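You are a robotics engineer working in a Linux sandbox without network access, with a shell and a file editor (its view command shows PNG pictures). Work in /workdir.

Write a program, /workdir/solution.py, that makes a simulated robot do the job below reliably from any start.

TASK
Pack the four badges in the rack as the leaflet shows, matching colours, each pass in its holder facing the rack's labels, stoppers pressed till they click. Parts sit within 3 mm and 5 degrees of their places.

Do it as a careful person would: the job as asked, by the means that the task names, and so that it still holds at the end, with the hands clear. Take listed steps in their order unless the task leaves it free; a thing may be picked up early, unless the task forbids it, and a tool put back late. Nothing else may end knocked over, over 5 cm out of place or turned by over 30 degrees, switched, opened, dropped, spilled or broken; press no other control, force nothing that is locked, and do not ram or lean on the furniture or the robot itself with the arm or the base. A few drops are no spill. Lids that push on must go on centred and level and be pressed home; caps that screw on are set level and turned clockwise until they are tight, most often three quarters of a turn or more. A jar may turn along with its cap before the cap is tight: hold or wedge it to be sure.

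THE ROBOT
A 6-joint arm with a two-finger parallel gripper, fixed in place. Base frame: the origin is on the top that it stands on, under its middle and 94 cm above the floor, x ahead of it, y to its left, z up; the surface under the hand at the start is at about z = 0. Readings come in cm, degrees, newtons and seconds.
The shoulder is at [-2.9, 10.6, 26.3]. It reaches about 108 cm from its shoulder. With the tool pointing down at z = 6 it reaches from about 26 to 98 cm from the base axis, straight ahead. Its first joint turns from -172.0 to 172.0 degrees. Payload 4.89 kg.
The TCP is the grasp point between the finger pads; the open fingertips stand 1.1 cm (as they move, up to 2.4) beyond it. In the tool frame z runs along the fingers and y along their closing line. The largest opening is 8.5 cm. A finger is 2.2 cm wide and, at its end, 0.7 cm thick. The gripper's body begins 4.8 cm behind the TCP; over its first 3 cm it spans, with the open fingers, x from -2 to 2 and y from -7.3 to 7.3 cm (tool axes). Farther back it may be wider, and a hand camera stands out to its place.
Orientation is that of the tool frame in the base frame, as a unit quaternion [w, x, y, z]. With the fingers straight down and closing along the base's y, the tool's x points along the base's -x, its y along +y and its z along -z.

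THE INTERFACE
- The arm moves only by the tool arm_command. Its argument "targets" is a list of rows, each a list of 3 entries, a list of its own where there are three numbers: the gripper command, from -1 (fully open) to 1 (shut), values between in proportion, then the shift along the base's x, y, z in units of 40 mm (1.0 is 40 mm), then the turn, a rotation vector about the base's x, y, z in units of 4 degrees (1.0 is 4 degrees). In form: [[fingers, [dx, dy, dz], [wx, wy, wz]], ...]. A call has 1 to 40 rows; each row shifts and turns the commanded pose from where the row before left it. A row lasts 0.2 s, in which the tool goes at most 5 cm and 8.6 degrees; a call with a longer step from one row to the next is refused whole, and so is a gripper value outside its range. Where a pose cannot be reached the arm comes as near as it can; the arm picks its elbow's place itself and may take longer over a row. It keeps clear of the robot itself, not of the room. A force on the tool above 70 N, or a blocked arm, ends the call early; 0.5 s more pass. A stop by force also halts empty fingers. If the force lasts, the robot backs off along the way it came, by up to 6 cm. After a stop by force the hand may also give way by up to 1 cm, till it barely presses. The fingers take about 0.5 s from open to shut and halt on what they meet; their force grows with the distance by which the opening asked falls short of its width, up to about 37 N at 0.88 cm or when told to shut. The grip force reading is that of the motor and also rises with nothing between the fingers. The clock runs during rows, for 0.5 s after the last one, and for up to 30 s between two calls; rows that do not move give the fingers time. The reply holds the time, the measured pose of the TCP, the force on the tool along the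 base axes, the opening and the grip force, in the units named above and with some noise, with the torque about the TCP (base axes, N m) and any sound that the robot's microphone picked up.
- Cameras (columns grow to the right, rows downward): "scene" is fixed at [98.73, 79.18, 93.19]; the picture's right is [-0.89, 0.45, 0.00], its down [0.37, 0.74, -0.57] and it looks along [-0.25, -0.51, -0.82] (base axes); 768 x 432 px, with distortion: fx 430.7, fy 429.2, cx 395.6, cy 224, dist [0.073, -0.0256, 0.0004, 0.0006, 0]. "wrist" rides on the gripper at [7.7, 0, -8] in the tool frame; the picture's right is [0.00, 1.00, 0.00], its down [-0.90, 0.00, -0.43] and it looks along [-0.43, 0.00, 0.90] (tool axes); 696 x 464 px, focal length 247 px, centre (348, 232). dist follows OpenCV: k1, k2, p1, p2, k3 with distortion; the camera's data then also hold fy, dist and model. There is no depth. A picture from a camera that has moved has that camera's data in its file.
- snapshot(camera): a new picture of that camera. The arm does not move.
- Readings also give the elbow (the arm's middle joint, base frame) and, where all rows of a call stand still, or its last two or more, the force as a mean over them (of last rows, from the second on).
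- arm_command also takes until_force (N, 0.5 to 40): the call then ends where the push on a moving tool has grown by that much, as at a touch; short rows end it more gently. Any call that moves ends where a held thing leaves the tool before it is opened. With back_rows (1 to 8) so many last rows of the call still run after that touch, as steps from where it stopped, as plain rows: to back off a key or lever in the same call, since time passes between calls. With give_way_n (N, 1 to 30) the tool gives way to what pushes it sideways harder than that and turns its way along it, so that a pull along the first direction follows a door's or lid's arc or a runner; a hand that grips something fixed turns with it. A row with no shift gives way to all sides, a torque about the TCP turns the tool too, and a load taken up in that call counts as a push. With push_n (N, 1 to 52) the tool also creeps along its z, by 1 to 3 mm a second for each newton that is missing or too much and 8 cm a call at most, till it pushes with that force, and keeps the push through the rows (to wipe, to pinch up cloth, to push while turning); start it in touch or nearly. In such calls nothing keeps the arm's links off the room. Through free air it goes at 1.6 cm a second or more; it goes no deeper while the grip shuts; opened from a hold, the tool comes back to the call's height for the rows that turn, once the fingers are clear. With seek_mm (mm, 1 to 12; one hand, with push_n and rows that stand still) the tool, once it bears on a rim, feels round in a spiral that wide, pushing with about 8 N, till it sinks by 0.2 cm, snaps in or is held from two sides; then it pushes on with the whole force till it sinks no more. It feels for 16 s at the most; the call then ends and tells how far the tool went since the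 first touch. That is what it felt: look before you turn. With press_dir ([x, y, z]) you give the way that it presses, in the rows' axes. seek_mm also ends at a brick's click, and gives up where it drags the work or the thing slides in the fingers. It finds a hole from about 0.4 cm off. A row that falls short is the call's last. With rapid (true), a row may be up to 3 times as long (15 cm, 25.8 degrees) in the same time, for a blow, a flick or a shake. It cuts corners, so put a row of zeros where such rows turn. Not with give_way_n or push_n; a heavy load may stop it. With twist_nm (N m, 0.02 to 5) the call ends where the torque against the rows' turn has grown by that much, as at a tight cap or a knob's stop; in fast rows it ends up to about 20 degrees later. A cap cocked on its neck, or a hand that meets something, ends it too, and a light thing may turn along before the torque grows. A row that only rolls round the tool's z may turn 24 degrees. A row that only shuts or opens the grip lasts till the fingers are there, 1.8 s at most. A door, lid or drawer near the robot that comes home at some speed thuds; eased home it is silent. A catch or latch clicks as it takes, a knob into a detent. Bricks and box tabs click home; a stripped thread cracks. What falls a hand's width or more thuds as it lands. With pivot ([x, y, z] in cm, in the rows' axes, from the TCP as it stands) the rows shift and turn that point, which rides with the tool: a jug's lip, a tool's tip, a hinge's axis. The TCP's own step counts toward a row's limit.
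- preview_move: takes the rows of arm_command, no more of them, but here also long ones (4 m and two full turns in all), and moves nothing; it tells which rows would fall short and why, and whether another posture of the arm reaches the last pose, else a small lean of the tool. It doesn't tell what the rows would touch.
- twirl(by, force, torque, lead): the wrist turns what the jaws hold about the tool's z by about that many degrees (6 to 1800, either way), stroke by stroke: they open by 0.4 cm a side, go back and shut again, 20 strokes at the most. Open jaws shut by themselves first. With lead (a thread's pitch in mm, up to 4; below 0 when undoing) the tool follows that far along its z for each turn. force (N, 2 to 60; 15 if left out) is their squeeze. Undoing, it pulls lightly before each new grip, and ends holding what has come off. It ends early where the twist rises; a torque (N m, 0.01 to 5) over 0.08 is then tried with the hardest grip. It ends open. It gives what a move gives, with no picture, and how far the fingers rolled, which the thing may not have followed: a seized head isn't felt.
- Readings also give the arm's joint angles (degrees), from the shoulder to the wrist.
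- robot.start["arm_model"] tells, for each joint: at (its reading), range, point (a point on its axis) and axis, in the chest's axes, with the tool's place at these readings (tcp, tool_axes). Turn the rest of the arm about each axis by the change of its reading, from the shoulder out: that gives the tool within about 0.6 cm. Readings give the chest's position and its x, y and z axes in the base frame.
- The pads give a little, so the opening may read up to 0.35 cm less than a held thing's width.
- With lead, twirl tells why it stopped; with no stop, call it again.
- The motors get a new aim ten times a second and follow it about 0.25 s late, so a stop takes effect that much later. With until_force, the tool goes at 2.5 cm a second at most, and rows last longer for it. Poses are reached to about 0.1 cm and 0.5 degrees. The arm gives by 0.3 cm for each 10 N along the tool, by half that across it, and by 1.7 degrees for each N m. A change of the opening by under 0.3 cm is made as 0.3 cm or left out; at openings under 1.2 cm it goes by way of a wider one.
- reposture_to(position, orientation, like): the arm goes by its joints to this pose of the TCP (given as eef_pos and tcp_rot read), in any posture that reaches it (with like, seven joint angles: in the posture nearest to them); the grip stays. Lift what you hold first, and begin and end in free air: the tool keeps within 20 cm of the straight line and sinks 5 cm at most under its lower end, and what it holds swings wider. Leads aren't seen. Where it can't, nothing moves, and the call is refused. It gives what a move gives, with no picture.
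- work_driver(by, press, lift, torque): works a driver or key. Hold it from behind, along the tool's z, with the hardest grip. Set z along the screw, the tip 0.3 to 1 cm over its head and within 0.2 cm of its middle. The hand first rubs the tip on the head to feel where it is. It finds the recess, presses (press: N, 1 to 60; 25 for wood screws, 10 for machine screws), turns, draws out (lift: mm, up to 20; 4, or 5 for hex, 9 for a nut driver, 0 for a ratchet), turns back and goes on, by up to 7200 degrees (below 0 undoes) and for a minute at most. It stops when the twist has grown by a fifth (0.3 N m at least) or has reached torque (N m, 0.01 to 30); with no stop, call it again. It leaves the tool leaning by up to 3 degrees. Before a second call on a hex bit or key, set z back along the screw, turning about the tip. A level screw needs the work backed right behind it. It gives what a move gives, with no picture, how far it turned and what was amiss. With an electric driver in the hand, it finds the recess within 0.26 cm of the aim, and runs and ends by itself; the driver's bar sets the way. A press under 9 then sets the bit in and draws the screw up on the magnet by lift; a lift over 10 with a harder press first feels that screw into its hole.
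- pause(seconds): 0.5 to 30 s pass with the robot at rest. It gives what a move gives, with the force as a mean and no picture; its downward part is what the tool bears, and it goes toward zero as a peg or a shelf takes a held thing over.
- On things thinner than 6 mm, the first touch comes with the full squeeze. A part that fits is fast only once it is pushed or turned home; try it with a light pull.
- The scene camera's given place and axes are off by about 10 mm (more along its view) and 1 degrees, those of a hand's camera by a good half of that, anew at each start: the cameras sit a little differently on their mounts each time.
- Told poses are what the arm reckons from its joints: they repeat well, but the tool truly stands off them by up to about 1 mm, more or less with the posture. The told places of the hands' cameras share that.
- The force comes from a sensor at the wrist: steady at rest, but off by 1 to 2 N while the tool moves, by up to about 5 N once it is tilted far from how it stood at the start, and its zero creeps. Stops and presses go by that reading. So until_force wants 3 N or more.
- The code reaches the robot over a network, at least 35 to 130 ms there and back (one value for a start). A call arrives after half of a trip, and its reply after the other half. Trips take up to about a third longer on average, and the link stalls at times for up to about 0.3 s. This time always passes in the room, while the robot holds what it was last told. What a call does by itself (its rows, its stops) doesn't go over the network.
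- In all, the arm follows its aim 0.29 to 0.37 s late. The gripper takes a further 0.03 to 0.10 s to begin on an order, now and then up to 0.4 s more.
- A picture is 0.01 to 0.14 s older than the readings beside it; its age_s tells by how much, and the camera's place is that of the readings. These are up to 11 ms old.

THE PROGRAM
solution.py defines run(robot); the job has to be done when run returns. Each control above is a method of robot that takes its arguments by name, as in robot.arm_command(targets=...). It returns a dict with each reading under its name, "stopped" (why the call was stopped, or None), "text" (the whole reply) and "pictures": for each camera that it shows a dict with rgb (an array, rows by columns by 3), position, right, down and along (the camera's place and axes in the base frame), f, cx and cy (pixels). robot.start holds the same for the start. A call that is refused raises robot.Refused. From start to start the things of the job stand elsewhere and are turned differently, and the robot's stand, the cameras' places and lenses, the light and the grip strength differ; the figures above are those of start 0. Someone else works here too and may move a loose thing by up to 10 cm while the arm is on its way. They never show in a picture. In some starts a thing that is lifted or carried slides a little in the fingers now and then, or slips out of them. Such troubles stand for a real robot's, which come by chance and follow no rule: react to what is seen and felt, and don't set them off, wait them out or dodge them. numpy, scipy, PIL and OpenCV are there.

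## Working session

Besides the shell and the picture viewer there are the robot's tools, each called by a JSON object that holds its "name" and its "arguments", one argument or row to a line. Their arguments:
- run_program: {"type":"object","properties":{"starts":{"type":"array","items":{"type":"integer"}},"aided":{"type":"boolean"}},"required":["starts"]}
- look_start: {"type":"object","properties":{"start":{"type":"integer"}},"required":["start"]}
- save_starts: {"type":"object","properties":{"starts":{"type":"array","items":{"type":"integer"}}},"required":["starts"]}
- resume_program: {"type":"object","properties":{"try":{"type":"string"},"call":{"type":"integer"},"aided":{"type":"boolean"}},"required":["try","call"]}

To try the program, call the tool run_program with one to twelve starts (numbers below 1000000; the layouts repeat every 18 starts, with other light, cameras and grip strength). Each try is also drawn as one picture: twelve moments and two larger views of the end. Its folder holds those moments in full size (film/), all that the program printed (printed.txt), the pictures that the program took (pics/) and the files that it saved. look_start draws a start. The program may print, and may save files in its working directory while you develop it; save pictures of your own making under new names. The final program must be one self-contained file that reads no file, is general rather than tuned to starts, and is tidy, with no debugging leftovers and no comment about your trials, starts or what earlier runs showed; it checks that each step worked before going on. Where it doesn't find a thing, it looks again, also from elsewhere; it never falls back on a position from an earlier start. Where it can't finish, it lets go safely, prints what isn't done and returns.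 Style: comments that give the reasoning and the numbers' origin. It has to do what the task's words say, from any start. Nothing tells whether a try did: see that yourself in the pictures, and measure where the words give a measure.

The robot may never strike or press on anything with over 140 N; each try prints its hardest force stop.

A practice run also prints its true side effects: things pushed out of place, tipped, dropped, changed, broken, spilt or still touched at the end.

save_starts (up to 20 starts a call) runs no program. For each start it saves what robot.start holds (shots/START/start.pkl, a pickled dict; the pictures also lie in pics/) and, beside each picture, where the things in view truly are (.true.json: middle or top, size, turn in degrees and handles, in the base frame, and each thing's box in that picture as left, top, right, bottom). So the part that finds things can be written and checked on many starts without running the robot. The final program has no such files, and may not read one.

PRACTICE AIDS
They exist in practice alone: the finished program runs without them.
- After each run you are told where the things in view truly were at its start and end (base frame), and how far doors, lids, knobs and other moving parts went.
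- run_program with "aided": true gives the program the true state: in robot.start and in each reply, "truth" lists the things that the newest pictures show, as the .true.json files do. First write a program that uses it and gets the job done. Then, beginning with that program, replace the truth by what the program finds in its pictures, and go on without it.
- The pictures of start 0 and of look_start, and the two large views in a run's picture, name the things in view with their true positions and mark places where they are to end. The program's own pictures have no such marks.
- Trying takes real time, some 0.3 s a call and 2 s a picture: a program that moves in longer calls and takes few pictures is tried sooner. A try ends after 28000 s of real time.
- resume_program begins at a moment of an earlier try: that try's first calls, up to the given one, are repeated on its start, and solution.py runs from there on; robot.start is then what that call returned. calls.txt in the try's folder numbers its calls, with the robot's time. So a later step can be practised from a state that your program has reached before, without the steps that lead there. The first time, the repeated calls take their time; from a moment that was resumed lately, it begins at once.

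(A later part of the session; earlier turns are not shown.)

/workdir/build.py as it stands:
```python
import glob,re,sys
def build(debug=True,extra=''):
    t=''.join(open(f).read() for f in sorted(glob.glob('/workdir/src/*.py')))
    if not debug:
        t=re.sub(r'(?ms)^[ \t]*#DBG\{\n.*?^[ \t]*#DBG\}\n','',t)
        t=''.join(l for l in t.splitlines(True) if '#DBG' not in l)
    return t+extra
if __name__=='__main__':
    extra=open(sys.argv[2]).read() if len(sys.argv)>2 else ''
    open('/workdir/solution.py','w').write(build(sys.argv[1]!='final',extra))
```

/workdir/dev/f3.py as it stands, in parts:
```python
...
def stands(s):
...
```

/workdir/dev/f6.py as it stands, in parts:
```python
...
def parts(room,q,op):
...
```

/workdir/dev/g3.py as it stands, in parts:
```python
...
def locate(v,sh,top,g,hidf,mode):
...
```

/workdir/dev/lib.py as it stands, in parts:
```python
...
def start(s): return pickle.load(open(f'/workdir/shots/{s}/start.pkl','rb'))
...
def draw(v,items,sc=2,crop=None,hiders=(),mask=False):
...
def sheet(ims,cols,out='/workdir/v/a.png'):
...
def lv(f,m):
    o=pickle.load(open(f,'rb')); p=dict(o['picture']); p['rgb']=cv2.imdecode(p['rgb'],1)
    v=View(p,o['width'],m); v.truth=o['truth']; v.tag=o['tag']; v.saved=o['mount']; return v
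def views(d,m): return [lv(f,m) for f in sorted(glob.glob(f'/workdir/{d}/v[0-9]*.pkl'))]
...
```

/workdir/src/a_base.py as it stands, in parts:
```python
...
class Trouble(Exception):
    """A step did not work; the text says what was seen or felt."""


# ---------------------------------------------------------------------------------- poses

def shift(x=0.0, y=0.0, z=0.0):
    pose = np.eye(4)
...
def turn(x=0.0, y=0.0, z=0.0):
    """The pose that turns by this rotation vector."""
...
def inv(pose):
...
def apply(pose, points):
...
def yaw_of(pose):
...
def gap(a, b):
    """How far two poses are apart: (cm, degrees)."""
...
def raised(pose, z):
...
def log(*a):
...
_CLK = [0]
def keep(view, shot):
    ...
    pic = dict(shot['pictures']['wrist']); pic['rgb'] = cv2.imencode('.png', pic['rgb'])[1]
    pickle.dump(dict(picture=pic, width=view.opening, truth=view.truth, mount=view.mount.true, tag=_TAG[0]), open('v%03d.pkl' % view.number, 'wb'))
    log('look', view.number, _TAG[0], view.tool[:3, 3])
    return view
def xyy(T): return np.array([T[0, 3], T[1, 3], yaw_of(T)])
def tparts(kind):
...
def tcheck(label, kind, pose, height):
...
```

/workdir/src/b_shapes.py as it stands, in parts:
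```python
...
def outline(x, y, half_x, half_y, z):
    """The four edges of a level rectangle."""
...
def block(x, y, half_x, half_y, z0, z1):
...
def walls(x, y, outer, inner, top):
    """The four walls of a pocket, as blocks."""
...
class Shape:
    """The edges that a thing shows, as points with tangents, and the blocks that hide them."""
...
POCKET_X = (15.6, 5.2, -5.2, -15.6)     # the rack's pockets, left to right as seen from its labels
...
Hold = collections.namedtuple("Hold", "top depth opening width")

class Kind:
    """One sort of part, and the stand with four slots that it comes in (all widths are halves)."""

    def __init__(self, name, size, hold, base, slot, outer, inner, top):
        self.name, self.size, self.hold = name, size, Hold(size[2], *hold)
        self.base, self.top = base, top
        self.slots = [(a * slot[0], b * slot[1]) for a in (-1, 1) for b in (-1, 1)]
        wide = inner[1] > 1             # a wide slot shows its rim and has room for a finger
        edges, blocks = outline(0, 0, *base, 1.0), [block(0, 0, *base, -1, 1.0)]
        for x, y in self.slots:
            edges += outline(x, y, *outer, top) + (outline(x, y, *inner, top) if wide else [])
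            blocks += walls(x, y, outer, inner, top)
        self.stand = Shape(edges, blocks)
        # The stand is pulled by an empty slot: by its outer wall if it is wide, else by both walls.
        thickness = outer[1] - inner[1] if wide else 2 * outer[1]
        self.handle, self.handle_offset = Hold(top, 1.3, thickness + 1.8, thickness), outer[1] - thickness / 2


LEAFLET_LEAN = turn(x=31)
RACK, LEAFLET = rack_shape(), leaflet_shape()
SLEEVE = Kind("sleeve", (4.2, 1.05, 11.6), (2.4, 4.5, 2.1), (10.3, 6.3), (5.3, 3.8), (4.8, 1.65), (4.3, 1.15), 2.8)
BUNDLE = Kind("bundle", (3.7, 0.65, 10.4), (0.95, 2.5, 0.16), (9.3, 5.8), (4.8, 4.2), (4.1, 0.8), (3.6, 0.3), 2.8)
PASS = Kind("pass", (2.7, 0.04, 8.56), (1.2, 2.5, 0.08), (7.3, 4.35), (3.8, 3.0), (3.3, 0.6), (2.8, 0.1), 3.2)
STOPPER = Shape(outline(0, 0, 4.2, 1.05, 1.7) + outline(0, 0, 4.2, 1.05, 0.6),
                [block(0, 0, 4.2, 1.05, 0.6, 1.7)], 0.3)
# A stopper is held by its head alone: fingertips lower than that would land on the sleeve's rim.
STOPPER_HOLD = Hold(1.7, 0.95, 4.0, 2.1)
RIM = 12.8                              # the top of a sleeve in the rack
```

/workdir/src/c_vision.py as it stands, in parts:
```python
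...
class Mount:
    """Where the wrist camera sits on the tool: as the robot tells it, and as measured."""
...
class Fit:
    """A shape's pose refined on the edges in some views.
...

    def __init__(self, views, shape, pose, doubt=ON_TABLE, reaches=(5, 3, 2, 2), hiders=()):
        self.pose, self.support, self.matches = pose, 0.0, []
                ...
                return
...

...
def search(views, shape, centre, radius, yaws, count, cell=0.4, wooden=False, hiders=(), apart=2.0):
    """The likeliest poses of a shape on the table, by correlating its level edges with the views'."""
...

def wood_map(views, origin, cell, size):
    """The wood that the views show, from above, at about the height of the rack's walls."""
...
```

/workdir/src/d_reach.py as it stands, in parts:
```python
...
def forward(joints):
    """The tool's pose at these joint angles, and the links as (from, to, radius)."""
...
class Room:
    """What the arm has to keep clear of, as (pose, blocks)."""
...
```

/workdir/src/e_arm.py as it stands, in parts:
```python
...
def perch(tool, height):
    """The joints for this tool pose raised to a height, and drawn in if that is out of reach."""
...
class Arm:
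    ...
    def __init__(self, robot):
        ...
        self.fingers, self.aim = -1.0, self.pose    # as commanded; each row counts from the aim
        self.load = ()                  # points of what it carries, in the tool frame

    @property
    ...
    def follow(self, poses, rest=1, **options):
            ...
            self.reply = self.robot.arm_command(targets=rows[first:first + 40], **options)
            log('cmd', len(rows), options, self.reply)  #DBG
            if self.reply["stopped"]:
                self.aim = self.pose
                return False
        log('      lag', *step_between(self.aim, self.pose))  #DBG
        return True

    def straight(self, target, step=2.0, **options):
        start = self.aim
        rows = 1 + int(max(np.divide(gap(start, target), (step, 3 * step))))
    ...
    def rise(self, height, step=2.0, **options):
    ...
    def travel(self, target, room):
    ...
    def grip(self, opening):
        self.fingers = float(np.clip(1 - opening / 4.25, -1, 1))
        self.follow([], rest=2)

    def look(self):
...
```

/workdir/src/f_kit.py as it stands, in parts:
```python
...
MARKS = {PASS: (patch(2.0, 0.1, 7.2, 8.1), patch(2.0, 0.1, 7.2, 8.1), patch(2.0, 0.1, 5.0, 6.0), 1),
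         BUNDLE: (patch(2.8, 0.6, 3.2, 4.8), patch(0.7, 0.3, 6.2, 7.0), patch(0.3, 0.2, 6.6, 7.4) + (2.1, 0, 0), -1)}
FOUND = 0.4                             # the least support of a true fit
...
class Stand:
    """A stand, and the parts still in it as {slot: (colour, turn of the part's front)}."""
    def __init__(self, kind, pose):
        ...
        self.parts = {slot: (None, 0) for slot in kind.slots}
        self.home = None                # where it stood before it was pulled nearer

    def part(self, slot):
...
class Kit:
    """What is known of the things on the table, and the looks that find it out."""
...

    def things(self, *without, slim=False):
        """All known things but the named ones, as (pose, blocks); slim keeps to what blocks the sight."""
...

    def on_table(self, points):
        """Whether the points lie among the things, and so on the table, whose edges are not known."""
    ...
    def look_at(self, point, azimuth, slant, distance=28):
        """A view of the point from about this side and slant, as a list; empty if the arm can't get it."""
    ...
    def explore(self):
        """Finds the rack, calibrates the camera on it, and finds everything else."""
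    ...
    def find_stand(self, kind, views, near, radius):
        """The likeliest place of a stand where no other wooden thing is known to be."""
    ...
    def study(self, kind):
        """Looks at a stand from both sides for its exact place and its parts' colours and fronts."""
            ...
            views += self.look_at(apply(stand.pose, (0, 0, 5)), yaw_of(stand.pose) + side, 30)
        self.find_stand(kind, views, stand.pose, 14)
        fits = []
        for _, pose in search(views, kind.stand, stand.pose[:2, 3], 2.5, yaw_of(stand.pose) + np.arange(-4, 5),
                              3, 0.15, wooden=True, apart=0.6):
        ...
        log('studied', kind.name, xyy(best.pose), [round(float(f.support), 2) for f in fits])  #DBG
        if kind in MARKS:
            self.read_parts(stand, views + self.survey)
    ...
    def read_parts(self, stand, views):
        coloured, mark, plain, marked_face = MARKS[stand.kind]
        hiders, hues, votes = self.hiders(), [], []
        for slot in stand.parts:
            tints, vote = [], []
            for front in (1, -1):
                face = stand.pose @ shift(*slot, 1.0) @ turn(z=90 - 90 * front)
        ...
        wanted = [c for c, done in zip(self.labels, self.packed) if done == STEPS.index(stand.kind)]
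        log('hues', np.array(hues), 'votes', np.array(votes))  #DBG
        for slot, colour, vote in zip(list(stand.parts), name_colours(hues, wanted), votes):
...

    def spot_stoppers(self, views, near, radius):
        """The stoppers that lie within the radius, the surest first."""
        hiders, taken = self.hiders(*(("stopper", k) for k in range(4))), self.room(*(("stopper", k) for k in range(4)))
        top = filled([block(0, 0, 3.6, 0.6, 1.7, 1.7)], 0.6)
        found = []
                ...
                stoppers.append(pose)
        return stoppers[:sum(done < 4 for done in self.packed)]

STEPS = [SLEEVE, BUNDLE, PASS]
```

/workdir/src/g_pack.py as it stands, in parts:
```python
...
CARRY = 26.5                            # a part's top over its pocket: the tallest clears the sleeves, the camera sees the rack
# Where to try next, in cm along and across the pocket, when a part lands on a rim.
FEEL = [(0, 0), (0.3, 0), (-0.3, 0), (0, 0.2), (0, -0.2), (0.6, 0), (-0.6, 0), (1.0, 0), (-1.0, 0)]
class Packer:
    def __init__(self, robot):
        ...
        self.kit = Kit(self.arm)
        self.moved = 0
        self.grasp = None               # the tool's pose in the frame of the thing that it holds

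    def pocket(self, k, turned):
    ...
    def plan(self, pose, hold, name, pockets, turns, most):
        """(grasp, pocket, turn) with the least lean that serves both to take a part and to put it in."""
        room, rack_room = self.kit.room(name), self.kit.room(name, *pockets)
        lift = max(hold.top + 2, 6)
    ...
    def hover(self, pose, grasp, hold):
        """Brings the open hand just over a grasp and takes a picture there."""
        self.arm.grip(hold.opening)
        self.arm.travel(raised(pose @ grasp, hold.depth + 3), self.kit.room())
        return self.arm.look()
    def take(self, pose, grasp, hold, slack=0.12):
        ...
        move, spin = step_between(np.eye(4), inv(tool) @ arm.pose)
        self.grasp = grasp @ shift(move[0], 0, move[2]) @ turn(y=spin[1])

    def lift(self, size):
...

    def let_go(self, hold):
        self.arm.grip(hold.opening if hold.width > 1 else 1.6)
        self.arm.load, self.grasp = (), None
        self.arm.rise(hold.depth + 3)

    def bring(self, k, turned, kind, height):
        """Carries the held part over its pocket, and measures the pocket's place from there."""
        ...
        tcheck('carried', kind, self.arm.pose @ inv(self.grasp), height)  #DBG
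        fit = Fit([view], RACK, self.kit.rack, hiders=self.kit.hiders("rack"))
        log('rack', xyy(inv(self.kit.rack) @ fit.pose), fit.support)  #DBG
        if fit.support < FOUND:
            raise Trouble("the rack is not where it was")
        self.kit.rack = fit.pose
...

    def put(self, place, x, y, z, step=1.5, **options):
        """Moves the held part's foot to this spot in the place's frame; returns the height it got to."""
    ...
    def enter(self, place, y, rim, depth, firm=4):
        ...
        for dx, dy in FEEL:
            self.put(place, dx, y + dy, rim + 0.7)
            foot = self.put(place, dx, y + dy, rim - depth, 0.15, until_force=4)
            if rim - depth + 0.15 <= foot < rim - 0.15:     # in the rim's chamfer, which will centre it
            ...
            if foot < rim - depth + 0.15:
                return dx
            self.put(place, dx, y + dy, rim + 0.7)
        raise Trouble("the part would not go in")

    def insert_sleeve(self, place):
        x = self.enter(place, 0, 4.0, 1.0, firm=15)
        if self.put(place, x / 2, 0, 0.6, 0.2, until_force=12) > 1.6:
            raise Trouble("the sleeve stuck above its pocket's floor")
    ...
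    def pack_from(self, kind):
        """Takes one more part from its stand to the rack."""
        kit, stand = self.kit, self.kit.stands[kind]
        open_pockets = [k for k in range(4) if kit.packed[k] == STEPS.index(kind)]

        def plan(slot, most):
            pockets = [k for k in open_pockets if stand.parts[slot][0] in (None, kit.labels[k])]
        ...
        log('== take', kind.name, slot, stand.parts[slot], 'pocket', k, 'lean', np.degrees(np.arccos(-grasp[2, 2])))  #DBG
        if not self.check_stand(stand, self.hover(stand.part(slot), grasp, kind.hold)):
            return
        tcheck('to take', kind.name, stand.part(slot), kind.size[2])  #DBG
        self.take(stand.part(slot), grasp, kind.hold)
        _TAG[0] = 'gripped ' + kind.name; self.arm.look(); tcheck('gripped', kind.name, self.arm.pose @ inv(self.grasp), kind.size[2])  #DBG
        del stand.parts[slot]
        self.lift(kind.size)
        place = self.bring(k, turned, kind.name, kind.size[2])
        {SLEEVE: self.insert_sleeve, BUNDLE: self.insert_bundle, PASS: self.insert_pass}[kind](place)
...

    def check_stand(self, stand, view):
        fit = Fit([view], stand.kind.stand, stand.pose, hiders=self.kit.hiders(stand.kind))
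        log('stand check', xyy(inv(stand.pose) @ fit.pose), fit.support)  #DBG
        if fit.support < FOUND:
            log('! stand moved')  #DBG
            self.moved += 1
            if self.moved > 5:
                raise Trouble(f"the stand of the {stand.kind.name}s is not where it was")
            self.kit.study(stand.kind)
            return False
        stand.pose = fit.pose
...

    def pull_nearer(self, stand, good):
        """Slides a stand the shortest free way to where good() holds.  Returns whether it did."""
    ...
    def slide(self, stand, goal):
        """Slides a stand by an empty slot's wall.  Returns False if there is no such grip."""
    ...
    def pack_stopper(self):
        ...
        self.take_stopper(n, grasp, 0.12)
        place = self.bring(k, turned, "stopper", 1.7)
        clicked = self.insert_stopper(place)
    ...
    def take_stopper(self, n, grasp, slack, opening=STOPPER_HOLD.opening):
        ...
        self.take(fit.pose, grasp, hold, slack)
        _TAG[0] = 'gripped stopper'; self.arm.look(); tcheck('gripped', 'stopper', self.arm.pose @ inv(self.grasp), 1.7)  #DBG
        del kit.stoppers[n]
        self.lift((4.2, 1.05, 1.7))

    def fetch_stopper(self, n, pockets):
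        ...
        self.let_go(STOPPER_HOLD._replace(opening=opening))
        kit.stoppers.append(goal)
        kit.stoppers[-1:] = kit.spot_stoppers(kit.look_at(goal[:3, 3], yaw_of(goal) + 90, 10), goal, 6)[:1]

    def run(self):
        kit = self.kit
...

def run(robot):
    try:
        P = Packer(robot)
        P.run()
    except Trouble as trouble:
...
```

```bash
cd /workdir; python - <<'E'
import re
t=open('src/b_shapes.py').read()
a=t.index("class Kind:"); b=t.index("LEAFLET_LEAN = ")
t=t[:a]+'''class Kind:
    """One sort of part, and the stand with four slots that it comes in (all widths are halves)."""

    def __init__(self, name, size, hold, opaque, slot, outer, inner, top):
        self.name, self.size, self.hold, self.top = name, size, Hold(size[2], *hold), top
        self.opaque = [block(0, 0, *b) for b in opaque]     # what it hides, leaning either way in its slot
        self.base = (slot[0] + outer[0] + 0.25, slot[1] + outer[1] + 0.85)
        self.slots = [(a * slot[0], b * slot[1]) for a in (-1, 1) for b in (-1, 1)]
        edges, blocks = outline(0, 0, *self.base, 1.0), [block(0, 0, *self.base, -1, 1.0)]
        for x, y in self.slots:
            edges += outline(x, y, *outer, top) + outline(x, y, *inner, top)
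            blocks += walls(x, y, outer, inner, top)
        self.stand = Shape(edges, blocks)
        # The stand is pulled by an empty slot: by its outer wall if a finger fits in, else by both walls.
        thickness = outer[1] - inner[1] if inner[1] > 1 else 2 * outer[1]
        self.handle, self.handle_offset = Hold(top, 1.3, thickness + 1.8, thickness), outer[1] - thickness / 2


'''+t[b:]
a=t.index("SLEEVE = Kind"); b=t.index("STOPPER = Shape")
t=t[:a]+'''SLEEVE = Kind("sleeve", (4.2, 1.05, 11.6), (2.6, 4.5, 2.1), [],
              slot=(5.3, 3.8), outer=(4.8, 1.65), inner=(4.3, 1.15), top=2.8)
BUNDLE = Kind("bundle", (3.7, 0.65, 10.4), (0.95, 2.5, 0.16), [(3.8, 0.8, 0, 5.8), (3.6, 0.45, 0, 10.5)],
              slot=(4.8, 4.2), outer=(4.1, 0.8), inner=(3.7, 0.4), top=2.8)
PASS = Kind("pass", (2.7, 0.04, 8.56), (1.8, 2.5, 0.08), [(2.8, 0.15, 0, 4), (2.8, 0.35, 4, 8.6)],
            slot=(3.8, 3.0), outer=(3.3, 0.57), inner=(2.85, 0.12), top=3.2)
'''+t[b:]
open('src/b_shapes.py','w').write(t)

t=open('src/c_vision.py').read()
t=t.replace('''def wood_map(''','''def locate(views, shape, pose, radius, spin, hiders, wooden=True):
    """The best fit of a shape within a radius and a turn of a pose; hiders(pose) tells what hides it.

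    Edges side by side trap a fit that starts 0.3 cm off, so it starts from several likely places.
    """
    cell = 0.15 if radius < 3 else 0.3
    yaws = yaw_of(pose) + np.arange(-spin, spin + 0.1, 7 * cell)
    guesses = search(views, shape, pose[:2, 3], radius, yaws, 5, cell, wooden, hiders(pose) if radius < 3 else (), 3 * cell)
    return max((Fit(views, shape, guess, hiders=hiders(guess)) for guess in [pose] + [g for _, g in guesses]),
               key=lambda fit: fit.support)


def wood_map(''').replace("reaches=(5, 3, 2, 2), hiders=()","reaches=(3, 2, 2), hiders=()")
open('src/c_vision.py','w').write(t)

t=open('src/f_kit.py').read()
a=t.index("    def things("); b=t.index("    def on_table(")
t=t[:a]+'''    def things(self, *without, sight=False):
        """All known things but the named ones, as (pose, blocks) that bar the arm or else the sight."""
        things = {}
        if self.rack is not None:
            things["rack"] = self.rack, RACK.blocks if sight else [RACK.blocks[0], block(0, 0, 20.5, 1.75, 0, 4)]
            for k, x in enumerate(POCKET_X):
                if self.packed[k]:
                    things[k] = self.rack, [block(x, 0, 4.2, 1.05, 0, RIM + 1.2 * (self.packed[k] > 3))]
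        if self.leaflet is not None:
            things["board"] = self.leaflet @ LEAFLET_LEAN, [block(0, -0.2, 21.8, 0.4, 0, 30.2)]
            things["prop"] = self.leaflet, [block(0, -10, 15, 10, 0, 1), block(0, -13, 11, 6, 0, 9)]
        for kind, stand in self.stands.items():
            things[kind] = stand.pose, kind.stand.blocks if sight else [block(0, 0, *kind.base, 0, kind.top)]
            half_x, half_y, height = kind.size
            for slot in stand.parts:
                things[kind, slot] = stand.part(slot), kind.opaque if sight else [block(0, 0, half_x, half_y + 0.4, 0, height)]
        for k, pose in enumerate(self.stoppers):
            things["stopper", k] = pose, [block(0, 0, 4.2, 1.05, 0, 1.7)]
        return [thing for name, thing in things.items() if name not in without]

    def room(self, *without):
        return Room(self.things(*without))

    def hiders(self, *without):
        return self.things(*without, sight=True)

    def fit_stand(self, stand, views, radius, spin):
        kind = stand.kind
        others = self.hiders(kind, *((kind, slot) for slot in stand.parts))
        return locate(views, kind.stand, stand.pose, radius, spin,
                      lambda pose: others + [(pose @ shift(*slot, 1.0), kind.opaque) for slot in stand.parts])

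'''+t[b:]
a=t.index("        fits = []\n        for _, pose in search(views, kind.stand"); b=t.index("        if kind in MARKS:")
t=t[:a]+'''        fit = self.fit_stand(stand, views, 2.5, 4)
        stand.pose = fit.pose
        log('studied', kind.name, xyy(fit.pose), fit.support)  #DBG
'''+t[b:]
t=t.replace("""        hiders, hues, votes = self.hiders(), [], []
        for slot in stand.parts:
            tints, vote = [], []
""","""        hues, votes = [], []
        for slot in stand.parts:
            hiders, tints, vote = self.hiders((stand.kind, slot)), [], []
""")
t=t.replace("'votes', np.array(votes))","'votes', np.array(votes, float))")
open('src/f_kit.py','w').write(t)

t=open('src/g_pack.py').read()
t=t.replace("""        fit = Fit([view], stand.kind.stand, stand.pose, hiders=self.kit.hiders(stand.kind))
        log('stand check', xyy(inv(stand.pose) @ fit.pose), fit.support)  #DBG
        if fit.support < FOUND:
""","""        fit, elsewhere = (self.kit.fit_stand(stand, [view], *reach) for reach in ((1.5, 3), (12, 20)))
        log('stand check', xyy(inv(stand.pose) @ fit.pose), elsewhere.support, fit.support)  #DBG
        if fit.support < 0.55 or elsewhere.support > fit.support + 0.1:
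""")
t=t.replace("""        fit = Fit([view], RACK, self.kit.rack, hiders=self.kit.hiders("rack"))""","""        fit = Fit([view], RACK, self.kit.rack, hiders=self.kit.hiders("rack") + [(self.arm.pose @ inv(self.grasp), [block(0, 0, 4.2, 1.05 if height in (1.7, 11.6) else 0.5, 0, height)])])""")
t=t.replace("""        if fit.support < FOUND:
            raise Trouble("the rack is not""","""        if fit.support < 0.3:
            raise Trouble("the rack is not""")
t=t.replace("""            self.put(place, dx, y + dy, rim + 0.7)
            foot =""","""            self.put(place, dx, y + dy, rim + 2.0)
            foot =""").replace("""                return dx
            self.put(place, dx, y + dy, rim + 0.7)
""","""                return dx
            self.arm.rise(0.8)
""")
t=t.replace("until_force=12) > 1.6","until_force=12) > 2.8")
t=t.replace("        _TAG[0] = 'gripped ' + kind.name; self.arm.look();","        _TAG[0] = 'gripped ' + kind.name; self.arm.look(); _HELD[:] = kind.name, self.grasp, kind.size[2];")
t=t.replace("        _TAG[0] = 'gripped stopper'; self.arm.look();","        _TAG[0] = 'gripped stopper'; self.arm.look(); _HELD[:] = 'stopper', self.grasp, 1.7;")
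t=t.replace("""    def let_go(self, hold):
""","""    def let_go(self, hold):
        _HELD[:] = []  #DBG
""")
t=t.replace("        P = Packer(robot)\n","        P = _P[0] = Packer(robot)\n")
t=t.replace("""        self.arm.grip(hold.opening)
        self.arm.travel(raised(pose @ grasp, hold.depth + 3)""","""        _TAG[0] = 'hover'  #DBG
        self.arm.grip(hold.opening)
        self.arm.travel(raised(pose @ grasp, hold.depth + 3)""")
open('src/g_pack.py','w').write(t)

t=open('src/e_arm.py').read()
t=t.replace("""            log('cmd', len(rows), options, self.reply)  #DBG
""","""            log('cmd', len(rows), options, self.reply); in_hand(self)  #DBG
""")
open('src/e_arm.py','w').write(t)
t=open('src/a_base.py').read()
t=t.replace("""def xyy(T)""","""_HELD = []; _P = [None]; _LAST = [None]
def in_hand(arm):
    if _HELD and arm.reply.get('truth'):
        _TRUTH[0] = arm.reply['truth']; pose = arm.pose @ inv(_HELD[1]); T = tparts(_HELD[0]); c = apply(pose, (0, 0, _HELD[2] / 2))
        if T:
            t = min(T, key=lambda t: np.linalg.norm(t[1][:3, 3] - c))[0]; off = apply(inv(pose), t['centre']) - (0, 0, _HELD[2] / 2)
            if _LAST[0] is not None and (np.abs(off - _LAST[0])[[0, 2]].max() > 0.25): log('! hand', _CLK[0], arm.pose[2, 3].round(), off, 'tilt', t['tilt'], t['foot_top_z'], 'w', arm.opening, arm.reply['stopped'] or '', arm.reply.get('heard', ''))
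            _LAST[0] = off
    else: _LAST[0] = None
def state():
    if _P[0] is None: return None
    k = _P[0].kit
    return dict(rack=k.rack, leaflet=k.leaflet, stands={K.name: (s.pose, dict(s.parts)) for K, s in k.stands.items()}, stoppers=list(k.stoppers), packed=list(k.packed), labels=k.labels, grasp=_P[0].grasp)
def xyy(T)""").replace("tag=_TAG[0])","tag=_TAG[0], state=state())")
open('src/a_base.py','w').write(t)
t=open('dev/lib.py').read()
t=t.replace("v.saved=o['mount']; return v","v.saved=o['mount']; v.state=o.get('state'); return v")
t+='''
class NoArm: pass
def kit_of(v):
    s=v.state; k=Kit(NoArm()); k.arm.mount=v.mount; k.rack,k.leaflet,k.stoppers,k.packed,k.labels=s['rack'],s['leaflet'],s['stoppers'],s['packed'],s['labels']
    for K in STEPS:
        if K.name in s['stands']: k.stands[K]=Stand(K,s['stands'][K.name][0]); k.stands[K].parts=s['stands'][K.name][1]
    return k
def run_views(d):
    s=int(d.split('start')[1]); f=sorted(glob.glob(f'/workdir/runs/{d}/v[0-9]*.pkl')); m=Mount(start(s%18)); V=[lv(x,m) for x in f]
    m.true=V[-1].saved; m.margin=5; return V
'''
open('dev/lib.py','w').write(t)
E
python build.py dbg; cd dev; python - <<'E'
from lib import *
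print([np.round(Mount(start(s)).told[:3,3],3) for s in range(0,18,4)])
E
```

```text
[array([ 7.68, -0.03, -7.95]), array([ 7.77,  0.06, -7.92]), array([ 7.69, -0.01, -7.95]), array([ 7.7 , -0.03, -7.92]), array([ 7.71, -0.03, -7.98])]
```

{"name": "run_program", "arguments": {
  "starts": [0],
  "aided": true
}}

```text
start 0: the program ran to its end; ended at 269 s after 137 calls; force stops 0; side effects: none; picture: runs/021_start0/film.png
truly, at the start (base frame, cm): clear badge sleeve middle [78.4, -9.5, 6.8], turned 91.0 degrees; orange lanyard bundle middle [62.5, 59.4, 6.2], turned 97.0 degrees; visitor pass middle [71.5, 48.5, 5.3], turned 87.0 degrees; clear badge sleeve middle [78.1, 1.1, 6.8], turned 91.0 degrees; black lanyard bundle middle [70.9, 60.4, 6.2], turned 97.0 degrees; staff pass middle [65.5, 48.8, 5.3], turned 87.0 degrees; clear badge sleeve middle [70.8, -9.7, 6.8], turned 91.0 degrees; blue lanyard bundle middle [61.4, 69.0, 6.2], turned 97.0 degrees; contractor pass middle [71.1, 40.9, 5.3], turned 87.0 degrees; clear badge sleeve middle [70.5, 0.9, 6.8], turned 91.0 degrees; green lanyard bundle middle [69.8, 69.9, 6.2], turned 97.0 degrees; press pass middle [65.3, 41.2, 5.3], turned 87.0 degrees; sleeve stopper middle [58.9, 48.8, 0.9], turned -118.0 degrees; sleeve stopper middle [52.9, 3.4, 0.9], turned 103.0 degrees; sleeve stopper middle [60.2, 23.7, 0.9], turned -83.0 degrees; sleeve stopper middle [70.1, 18.6, 0.9], turned 31.0 degrees
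truly, at the end (base frame, cm): clear badge sleeve middle [80.2, 14.3, 7.0], turned 90.0 degrees; orange lanyard bundle middle [80.1, 14.4, 6.7], turned 90.0 degrees; visitor pass middle [71.5, 48.5, 5.3], turned 87.0 degrees; clear badge sleeve middle [80.2, 24.8, 7.0], turned 90.0 degrees; black lanyard bundle middle [70.9, 60.4, 6.2], turned 97.0 degrees; staff pass middle [65.5, 48.8, 5.3], turned 87.0 degrees; clear badge sleeve middle [80.1, 35.2, 7.0], turned 90.0 degrees; blue lanyard bundle middle [61.4, 69.0, 6.2], turned 97.0 degrees; contractor pass middle [71.1, 40.9, 5.3], turned 87.0 degrees; clear badge sleeve middle [80.1, 45.5, 7.0], turned 89.0 degrees; green lanyard bundle middle [69.8, 69.9, 6.2], turned 97.0 degrees; press pass middle [65.3, 41.2, 5.3], turned 87.0 degrees; sleeve stopper middle [58.9, 48.8, 0.9], turned -118.0 degrees; sleeve stopper middle [52.9, 3.4, 0.9], turned 103.0 degrees; sleeve stopper middle [60.2, 23.7, 0.9], turned -83.0 degrees; sleeve stopper middle [70.1, 18.6, 0.9], turned 31.0 degrees
Not done: stopped while lifting: stopped in row 5: the held thing left the tool; the commanded pose is now the measured one
```

```bash
cd /workdir; python dev/lg.py 021 | cut -c1-190; grep -v lag runs/021_start0/log.txt | tail -9 | cut -c1-200
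```

```text
# 021_start0

labels [.13,1.47] [[.73,-1.33,-1.17],[.21,-.38,-1.83],[-.41,.46,-1.02],[-.57,-.74,-1.21]]
low calibration [80.11,30,-90.0] .83 [7.5,-.39,-7.84]
studied sleeve [74.41,-4.31,91.45] .7
sleeve (5.3,3.8) (None,0) p3 L.0 S.69 t[.01,-.02,0]-0.4 g[.01,.03,0]-0.6 c[0,.01,-.04]-0.1 S.73.... p[0,-.05,0]0.0
sleeve (-5.3,3.8) (None,0) p2 L.0 S.78 t[-.01,-.04,0]-0.5 g[-.01,-.01,0]-0.3 c[-.02,.04,.01]0.0 S.77... p[.02,0,0]0.2
sleeve (5.3,-3.8) (None,0) p1 L.0 S.81 t[.01,0,0]-0.4 g[.01,.01,0]-0.5 c[0,.06,.04]0.5 S.77... p[.03,-.12,0]0.1
sleeve (-5.3,-3.8) (None,0) p0 L.0 S.89 t[0,-.05,0]-0.5 g[0,.01,0]-0.5 c[-.06,-.03,-.02]0.1 S.81
! hand 192.8 17.0 [-.05,.06,-.31] tilt 0 [5.7,17.3] w 2.09... p[-.06,-.1,0]0.1
studied bundle [66.11,64.7,96.56] .81
hues [[.04,.03,-1.23],[.52,-.4,-.87],[-.35,-.25,-1.03],[-.22,.34,-.92]] votes [-3.44,-4.73,-2.28,-3.05]
bundle (-4.8,4.2) ('orange',180) p0 L.0 S.74
! stand moved
studied bundle [66.11,64.67,96.49] .75
hues [[.06,-.01,-1.31],[.54,-.41,-.89],[-.34,-.28,-1.1],[-.21,.32,-.97]] votes [-3.0,-4.14,-2.32,-2.32]
bundle (-4.8,4.2) ('orange',180) p0 L.0 S.8 t[.03,-.02,0]0.3 g[.04,.1,0]0.2 c[-.06,.1,-.02]0.1 S.68... p[-.03,0,0]0.1
bundle (4.8,4.2) ('blue',180) p2 L5.0 S.67 t[-.03,0,0]0.4 g[-.02,.12,0]0.5
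TROUBLE stopped while lifting: stopped in row 5: the held thing left the tool; the commanded pose is now the measured one
! truth []
  cmd 7 {'until_force': 5} 266.0 [61.39, 68.75, 12.93] F [0.0, 0.9, 0.6] [-0.13, 0.0, 0.02] w 2.47 0.1  
  cmd 2  267.3 [61.38, 68.75, 12.94] F [-0.3, 0.9, 1.1] [-0.14, 0.03, 0.01] w 0.15 30.2  
look 43 gripped bundle [61.33, 68.75, 12.99]
TRUE gripped blue lanyard bundle off [-0.02, 0.12, -0.0] yaw 0.5 tilt 0 [1.0, 11.4]
  cmd 10  268.8 [61.36, 68.74, 18.76] F [0.0, 0.5, 0.0] [-0.07, 0.0, -0.02] w 0.0 30.5 stopped in row 5: the held thing left the tool; the commanded pose is now the measured one 
TROUBLE stopped while lifting: stopped in row 5: the held thing left the tool; the commanded pose is now the measured one
look 44 trouble [61.31, 68.76, 18.8]
! truth []
cpu 24.249848721
```

```bash
cd /workdir; grep -h "^  cmd" runs/019_start4/log.txt runs/020_start1/log.txt | awk '{for(i=1;i<=NF;i++) if($i=="w") print $(i+1)}' | awk '$1<0.3' | sort | uniq -c | tr '\n' ';'; cd dev; python - <<'E'
from lib import *
V=run_views('019_start4')
ims=[]
for tag,n in (('gripped pass',0),('over pocket pass',1),('placed pass',0),('gripped bundle',1),('over pocket sleeve',1),('over pocket stopper',0)):
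    v=[v for v in V if v.tag==tag][n]; ims.append(draw(v,[],2,(210,40,490,400)))
sheet(ims,3)
E
```

```text
     40 0.07;     40 0.08;     24 0.15;     23 0.17;      1 0.2;
```

View /workdir/v/a.png

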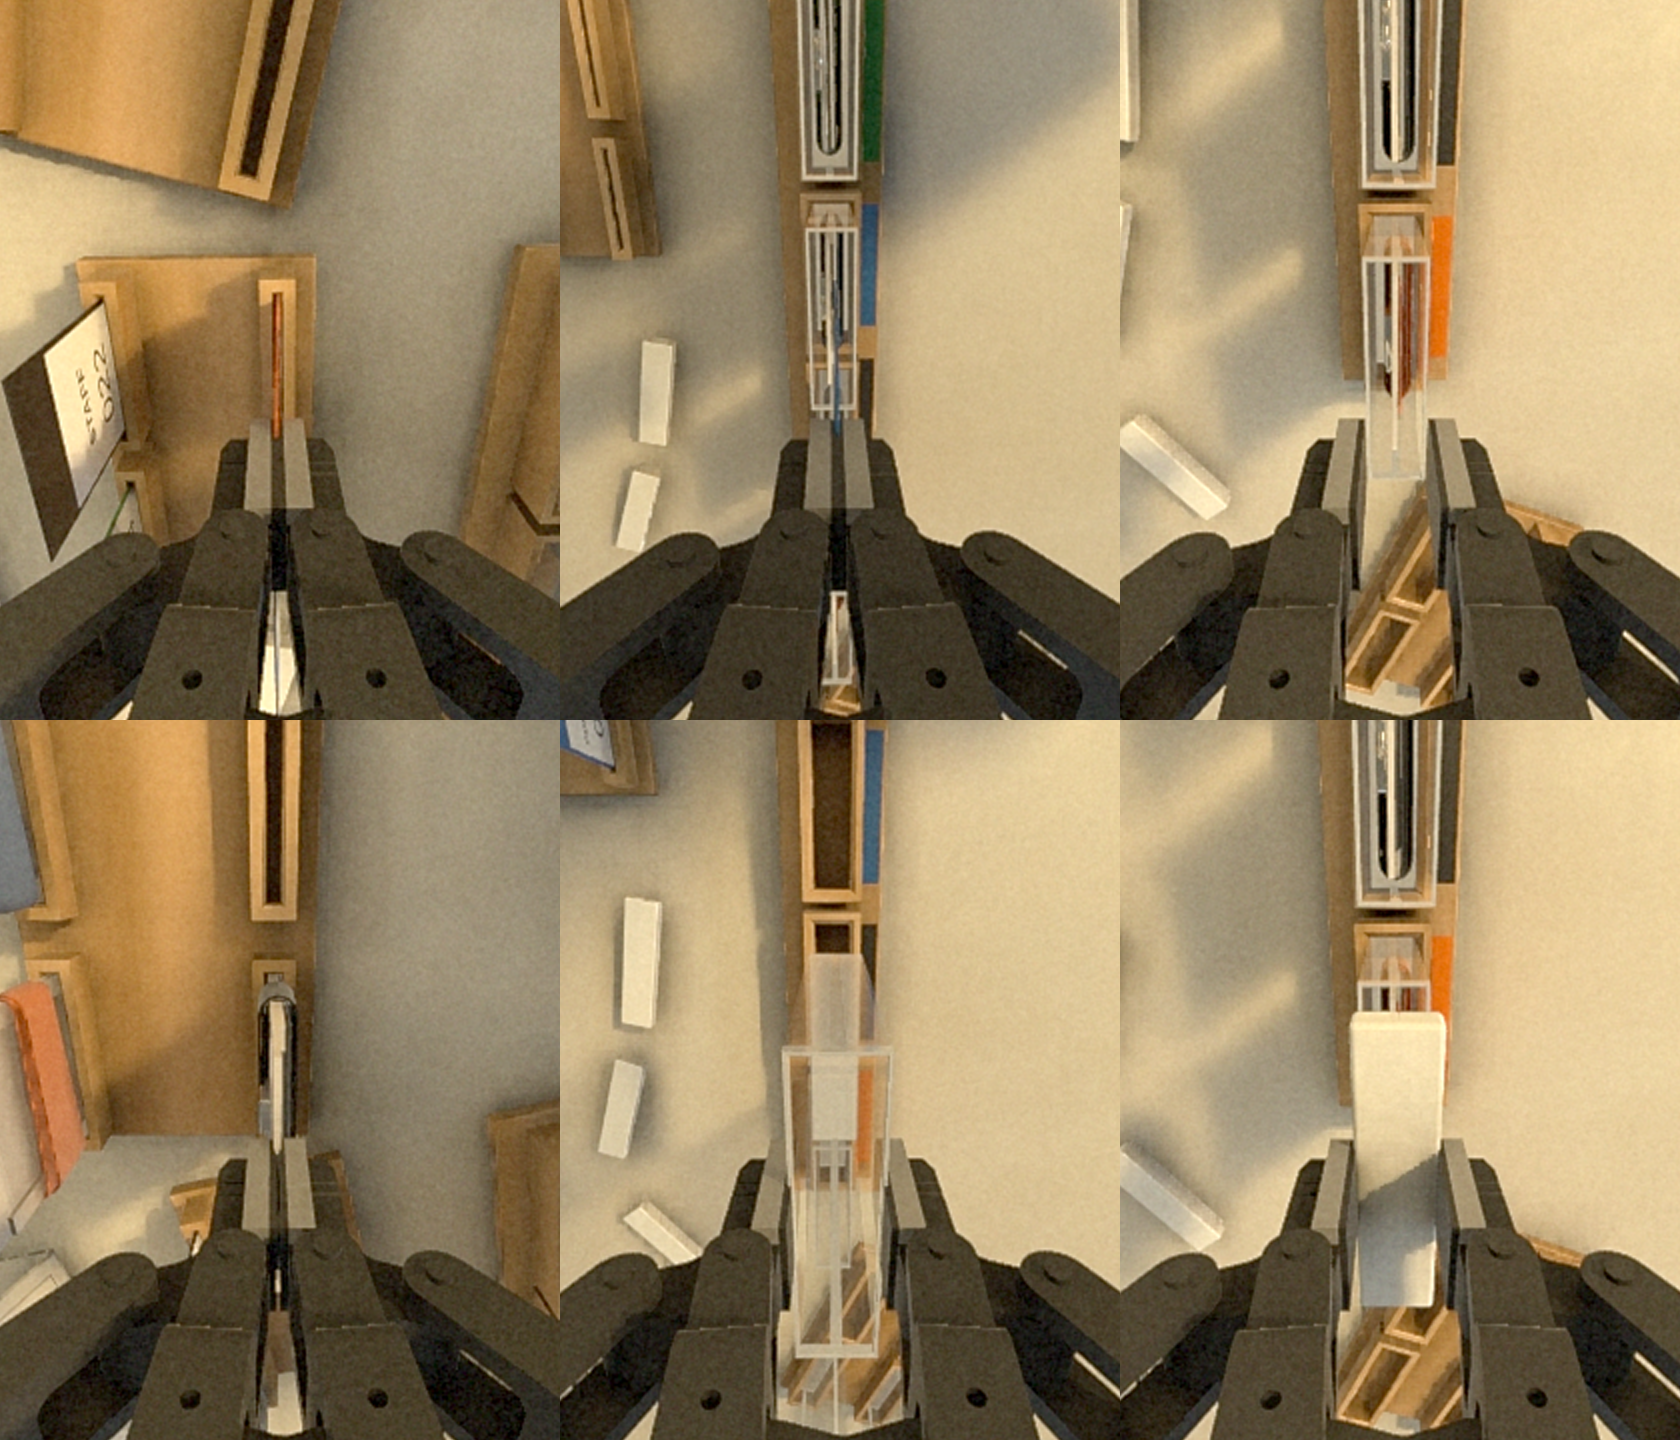

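```bash
cd /workdir; python - <<'E'
t=open('src/a_base.py').read()
t=t.replace('''    """A step did not work; the text says what was seen or felt."""
''','''    """A step did not work; the text says what was seen or felt."""


class Dropped(Trouble):
    """What the fingers held has left them."""
''')
open('src/a_base.py','w').write(t)

t=open('src/e_arm.py').read()
t=t.replace('''        self.load = ()                  # points of what it carries, in the tool frame
''','''        self.held = 0.0                 # the width of what it holds
        self.load = ()                  # points all through that, in the tool frame
''')
t=t.replace('''            if self.reply["stopped"]:
                self.aim = self.pose
                return False
''','''            if self.reply["stopped"]:
                self.aim = self.pose
            if self.held and (self.opening < self.held / 2 or "left the tool" in (self.reply["stopped"] or "")):
                self.held, self.load = 0.0, ()
                raise Dropped("a part slipped out of the fingers")
            if self.reply["stopped"]:
                return False
''')
t=t.replace('''        self.fingers = float(np.clip(1 - opening / 4.25, -1, 1))
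''','''        self.fingers, self.held, self.load = float(np.clip(1 - opening / 4.25, -1, 1)), 0.0, ()
''')
open('src/e_arm.py','w').write(t)

t=open('src/f_kit.py').read()
t=t.replace('''    def on_table(''','''    def fit_rack(self, views, radius, spin, held):
        others = self.hiders("rack", *range(4)) + held
        sleeves = [block(x, 0, 4.2, 1.05, 0, RIM + 1.2 * (done > 3)) for x, done in zip(POCKET_X, self.packed) if done]
        return locate(views, RACK, self.rack, radius, spin, lambda pose: others + [(pose, sleeves)])

    def on_table(''')
t=t.replace('''        if kind in MARKS:
            self.read_parts''','''        stand.studied = True
        if kind in MARKS and any(colour is None for colour, _ in stand.parts.values()):
            self.read_parts''')
t=t.replace("        self.home = None   ","        self.studied = False\n        self.home = None   ")
t=t.replace('''        self.find_stand(kind, views, stand.pose, 14)
''','''        before = stand.pose
        self.find_stand(kind, views, stand.pose, 14)
''')
t=t.replace('''        stand.studied = True
''','''        if stand.home is not None and gap(before, stand.pose)[0] > 2:
            stand.home = stand.pose @ inv(before) @ stand.home  # someone else has moved it
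        stand.studied = True
''')
open('src/f_kit.py','w').write(t)

t=open('src/g_pack.py').read()
t=t.replace("        self.moved = 0\n","")
t=t.replace("room, rack_room = self.kit.room(name), self.kit.room(name, *pockets)","room = self.kit.room(name)")
t=t.replace('''        self.grasp = grasp @ shift(move[0], 0, move[2]) @ turn(y=spin[1])
''','''        self.grasp, arm.held = grasp @ shift(move[0], 0, move[2]) @ turn(y=spin[1]), arm.opening
''')
t=t.replace("        self.arm.load, self.grasp = (), None\n","        self.grasp = None\n")
a=t.index("    def bring("); b=t.index("    def put(")
t=t[:a]+'''    def bring(self, k, turned, size):
        """Carries the held part over its pocket, and measures the pocket's place from there."""
        arm, kit = self.arm, self.kit
        _TAG[0] = 'over pocket'  #DBG
        for _ in range(4):
            arm.travel(self.pocket(k, turned) @ shift(z=CARRY - size[2]) @ self.grasp, kit.room())
            views = [arm.look()]
            tcheck('carried', _HELD[0], arm.pose @ inv(self.grasp), size[2])  #DBG
            held = [(arm.pose @ inv(self.grasp), [block(0, 0, size[0], size[1] + 0.2, -0.5, size[2])])]
            fit = max((kit.fit_rack(views, *reach, held) for reach in (NEAR, FAR)), key=lambda fit: fit.support)
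            log('rack', xyy(inv(kit.rack) @ fit.pose), fit.support)  #DBG
            if fit.support < FOUND:     # it may have been moved out of sight
                arm.travel(forward(perch(arm.pose, 45))[0], kit.room())
                kit.rack = kit.fit_rack([arm.look()], *FAR, []).pose
                continue
            moved, kit.rack = gap(kit.rack, fit.pose)[0] > NEAR[0], fit.pose
            if not moved:
                return self.pocket(k, turned)
        raise Trouble("the rack is not where it was")

'''+t[b:]
t=t.replace("self.bring(k, turned, kind.name, kind.size[2])","self.bring(k, turned, kind.size)").replace('self.bring(k, turned, "stopper", 1.7)','self.bring(k, turned, STOPPER_SIZE)').replace("self.lift((4.2, 1.05, 1.7))","self.lift(STOPPER_SIZE)")
t=t.replace("# Where to try next,","NEAR, FAR = (1.5, 3), (12, 20)          # cm and degrees to search: for a thing left alone, and one that was moved\n# Where to try next,")
a=t.index("    def check_stand("); b=t.index("    def pull_nearer(")
t=t[:a]+'''    def check_stand(self, stand, view):
        """Corrects the stand's place by a view from just above it, where it has to be about as expected."""
        fit = max((self.kit.fit_stand(stand, [view], *reach) for reach in (NEAR, FAR)), key=lambda fit: fit.support)
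        log('stand check', xyy(inv(stand.pose) @ fit.pose), fit.support)  #DBG
        if fit.support < 0.55 or gap(stand.pose, fit.pose)[0] > NEAR[0]:
            stand.studied = False
            raise Trouble(f"the stand of the {stand.kind.name}s is not where it was")
        stand.pose = fit.pose

'''+t[b:]
t=t.replace('''        if not self.check_stand(stand, self.hover(stand.part(slot), grasp, kind.hold)):
            return
''','''        self.check_stand(stand, self.hover(stand.part(slot), grasp, kind.hold))
''')
t=t.replace('''        del stand.parts[slot]
        self.lift(kind.size)
''','''        self.lift(kind.size)            # a part that slips out here falls back into its slot
        del stand.parts[slot]
''')
t=t.replace('''        kit, stand = self.kit, self.kit.stands[kind]
        open_pockets''','''        kit, stand = self.kit, self.kit.stands[kind]
        if not stand.studied:
            kit.study(kind)
        open_pockets''')
t=t.replace('''        del kit.stoppers[n]
        self.lift(STOPPER_SIZE)
''','''        self.lift(STOPPER_SIZE)
        del kit.stoppers[n]
''')
t=t.replace('''        if fit.support < FOUND:
            raise Trouble("the stopper is not where it was")
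''','''        if fit.support < FOUND:
            del kit.stoppers[n]
            views = kit.look_at(pose[:3, 3], 0, 5, 36)
            kit.stoppers += kit.spot_stoppers(views, pose, 14)
            raise Trouble("the stopper is not where it was")
''')
a=t.index("    def run(self):"); b=t.index("def run(robot)")
t=t[:a]+'''    def advance(self):
        kit = self.kit
        step = min(kit.packed)
        away = [s for s in kit.stands.values() if s.home is not None and not s.parts]
        if away:
            if not away[0].studied:
                kit.study(away[0].kind)
            self.slide(away[0], away[0].home)
            away[0].home = None
        elif step < 3:
            self.pack_from(STEPS[step])
        else:
            self.pack_stopper()

    def run(self):
        self.kit.explore()
        setbacks = 0
        while min(self.kit.packed) < 4:
            try:
                self.advance()
            except Trouble as trouble:
                setbacks += 1
                _HELD[:] = []; log('! setback', trouble); _TAG[0] = 'setback'; self.arm.look(); log('! truth', [(t['name'][:12], t['centre'], t['tilt']) for t in _TRUTH[0] or [] if t['tilt'] > 4])  #DBG
                if setbacks > 6 or self.arm.held:
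                    raise


'''+t[b:]
open('src/g_pack.py','w').write(t)

t=open('src/b_shapes.py').read()
t=t.replace("# A stopper is held by","STOPPER_SIZE = (4.2, 1.05, 1.7)\n# A stopper is held by").replace("(0.95, 2.5, 0.16)","(1.9, 2.5, 0.16)")
open('src/b_shapes.py','w').write(t)

t=open('src/f_kit.py').read()
a=t.index("    def spot_stoppers(")
t=t[:a]+t[a:].replace('''        """The stoppers that lie within the radius, the surest first."""
        hiders, taken = self.hiders(*(("stopper", k) for k in range(4))), self.room(*(("stopper", k) for k in range(4)))
''','''        """The stoppers within the radius that are not known yet, the surest first."""
        hiders, taken = self.hiders(), self.room()
''').replace("stoppers[:sum(done < 4 for done in self.packed)]","stoppers[:sum(done < 4 for done in self.packed) - len(self.stoppers)]")
open('src/f_kit.py','w').write(t)
t=open('src/g_pack.py').read()
t=t.replace('''        kit.stoppers.append(goal)
        kit.stoppers[-1:] = kit.spot_stoppers(kit.look_at(goal[:3, 3], yaw_of(goal) + 90, 10), goal, 6)[:1]
''','''        kit.stoppers += kit.spot_stoppers(kit.look_at(goal[:3, 3], yaw_of(goal) + 90, 10), goal, 6)
''')
open('src/g_pack.py','w').write(t)
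E
python build.py dbg; python -c "import solution"
```

```text
(no output)
```

{"name": "run_program", "arguments": {
  "starts": [0],
  "aided": true
}}

```text
start 0: the program ran to its end; ended at 595 s after 321 calls; force stops 0; side effects: none; picture: runs/022_start0/film.png
truly, at the start (base frame, cm): clear badge sleeve middle [78.4, -9.5, 6.8], turned 91.0 degrees; orange lanyard bundle middle [62.5, 59.4, 6.2], turned 97.0 degrees; visitor pass middle [71.5, 48.5, 5.3], turned 87.0 degrees; clear badge sleeve middle [78.1, 1.1, 6.8], turned 91.0 degrees; black lanyard bundle middle [70.9, 60.4, 6.2], turned 97.0 degrees; staff pass middle [65.5, 48.8, 5.3], turned 87.0 degrees; clear badge sleeve middle [70.8, -9.7, 6.8], turned 91.0 degrees; blue lanyard bundle middle [61.4, 69.0, 6.2], turned 97.0 degrees; contractor pass middle [71.1, 40.9, 5.3], turned 87.0 degrees; clear badge sleeve middle [70.5, 0.9, 6.8], turned 91.0 degrees; green lanyard bundle middle [69.8, 69.9, 6.2], turned 97.0 degrees; press pass middle [65.3, 41.2, 5.3], turned 87.0 degrees; sleeve stopper middle [58.9, 48.8, 0.9], turned -118.0 degrees; sleeve stopper middle [52.9, 3.4, 0.9], turned 103.0 degrees; sleeve stopper middle [60.2, 23.7, 0.9], turned -83.0 degrees; sleeve stopper middle [70.1, 18.6, 0.9], turned 31.0 degrees
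truly, at the end (base frame, cm): clear badge sleeve middle [80.2, 14.3, 7.0], turned 90.0 degrees; orange lanyard bundle middle [80.0, 14.4, 6.7], turned 90.0 degrees; visitor pass middle [80.0, 14.3, 6.2], turned 90.0 degrees; clear badge sleeve middle [80.1, 24.8, 7.0], turned 90.0 degrees; black lanyard bundle middle [80.2, 24.7, 6.7], turned 90.0 degrees; clear badge sleeve middle [80.1, 35.2, 7.0], turned 90.0 degrees; blue lanyard bundle middle [80.3, 35.2, 6.7], turned 90.0 degrees; clear badge sleeve middle [80.2, 45.6, 7.0], turned 90.0 degrees; green lanyard bundle middle [80.2, 45.6, 6.7], turned 90.0 degrees; sleeve stopper middle [58.9, 48.8, 0.9], turned -118.0 degrees; sleeve stopper middle [80.1, 24.8, 13.1], turned 90.0 degrees; sleeve stopper middle [80.1, 35.2, 13.1], turned -90.0 degrees; sleeve stopper middle [80.2, 45.6, 13.1], turned 90.0 degrees; badge packing rack middle [80.1, 30.0, 2.0], turned 90.0 degrees; pass stand middle [68.4, 44.8, 1.6], turned 87.0 degrees; sleeve stand middle [74.4, -4.3, 1.4], turned 91.0 degrees
Not done: no stopper is in sight
```

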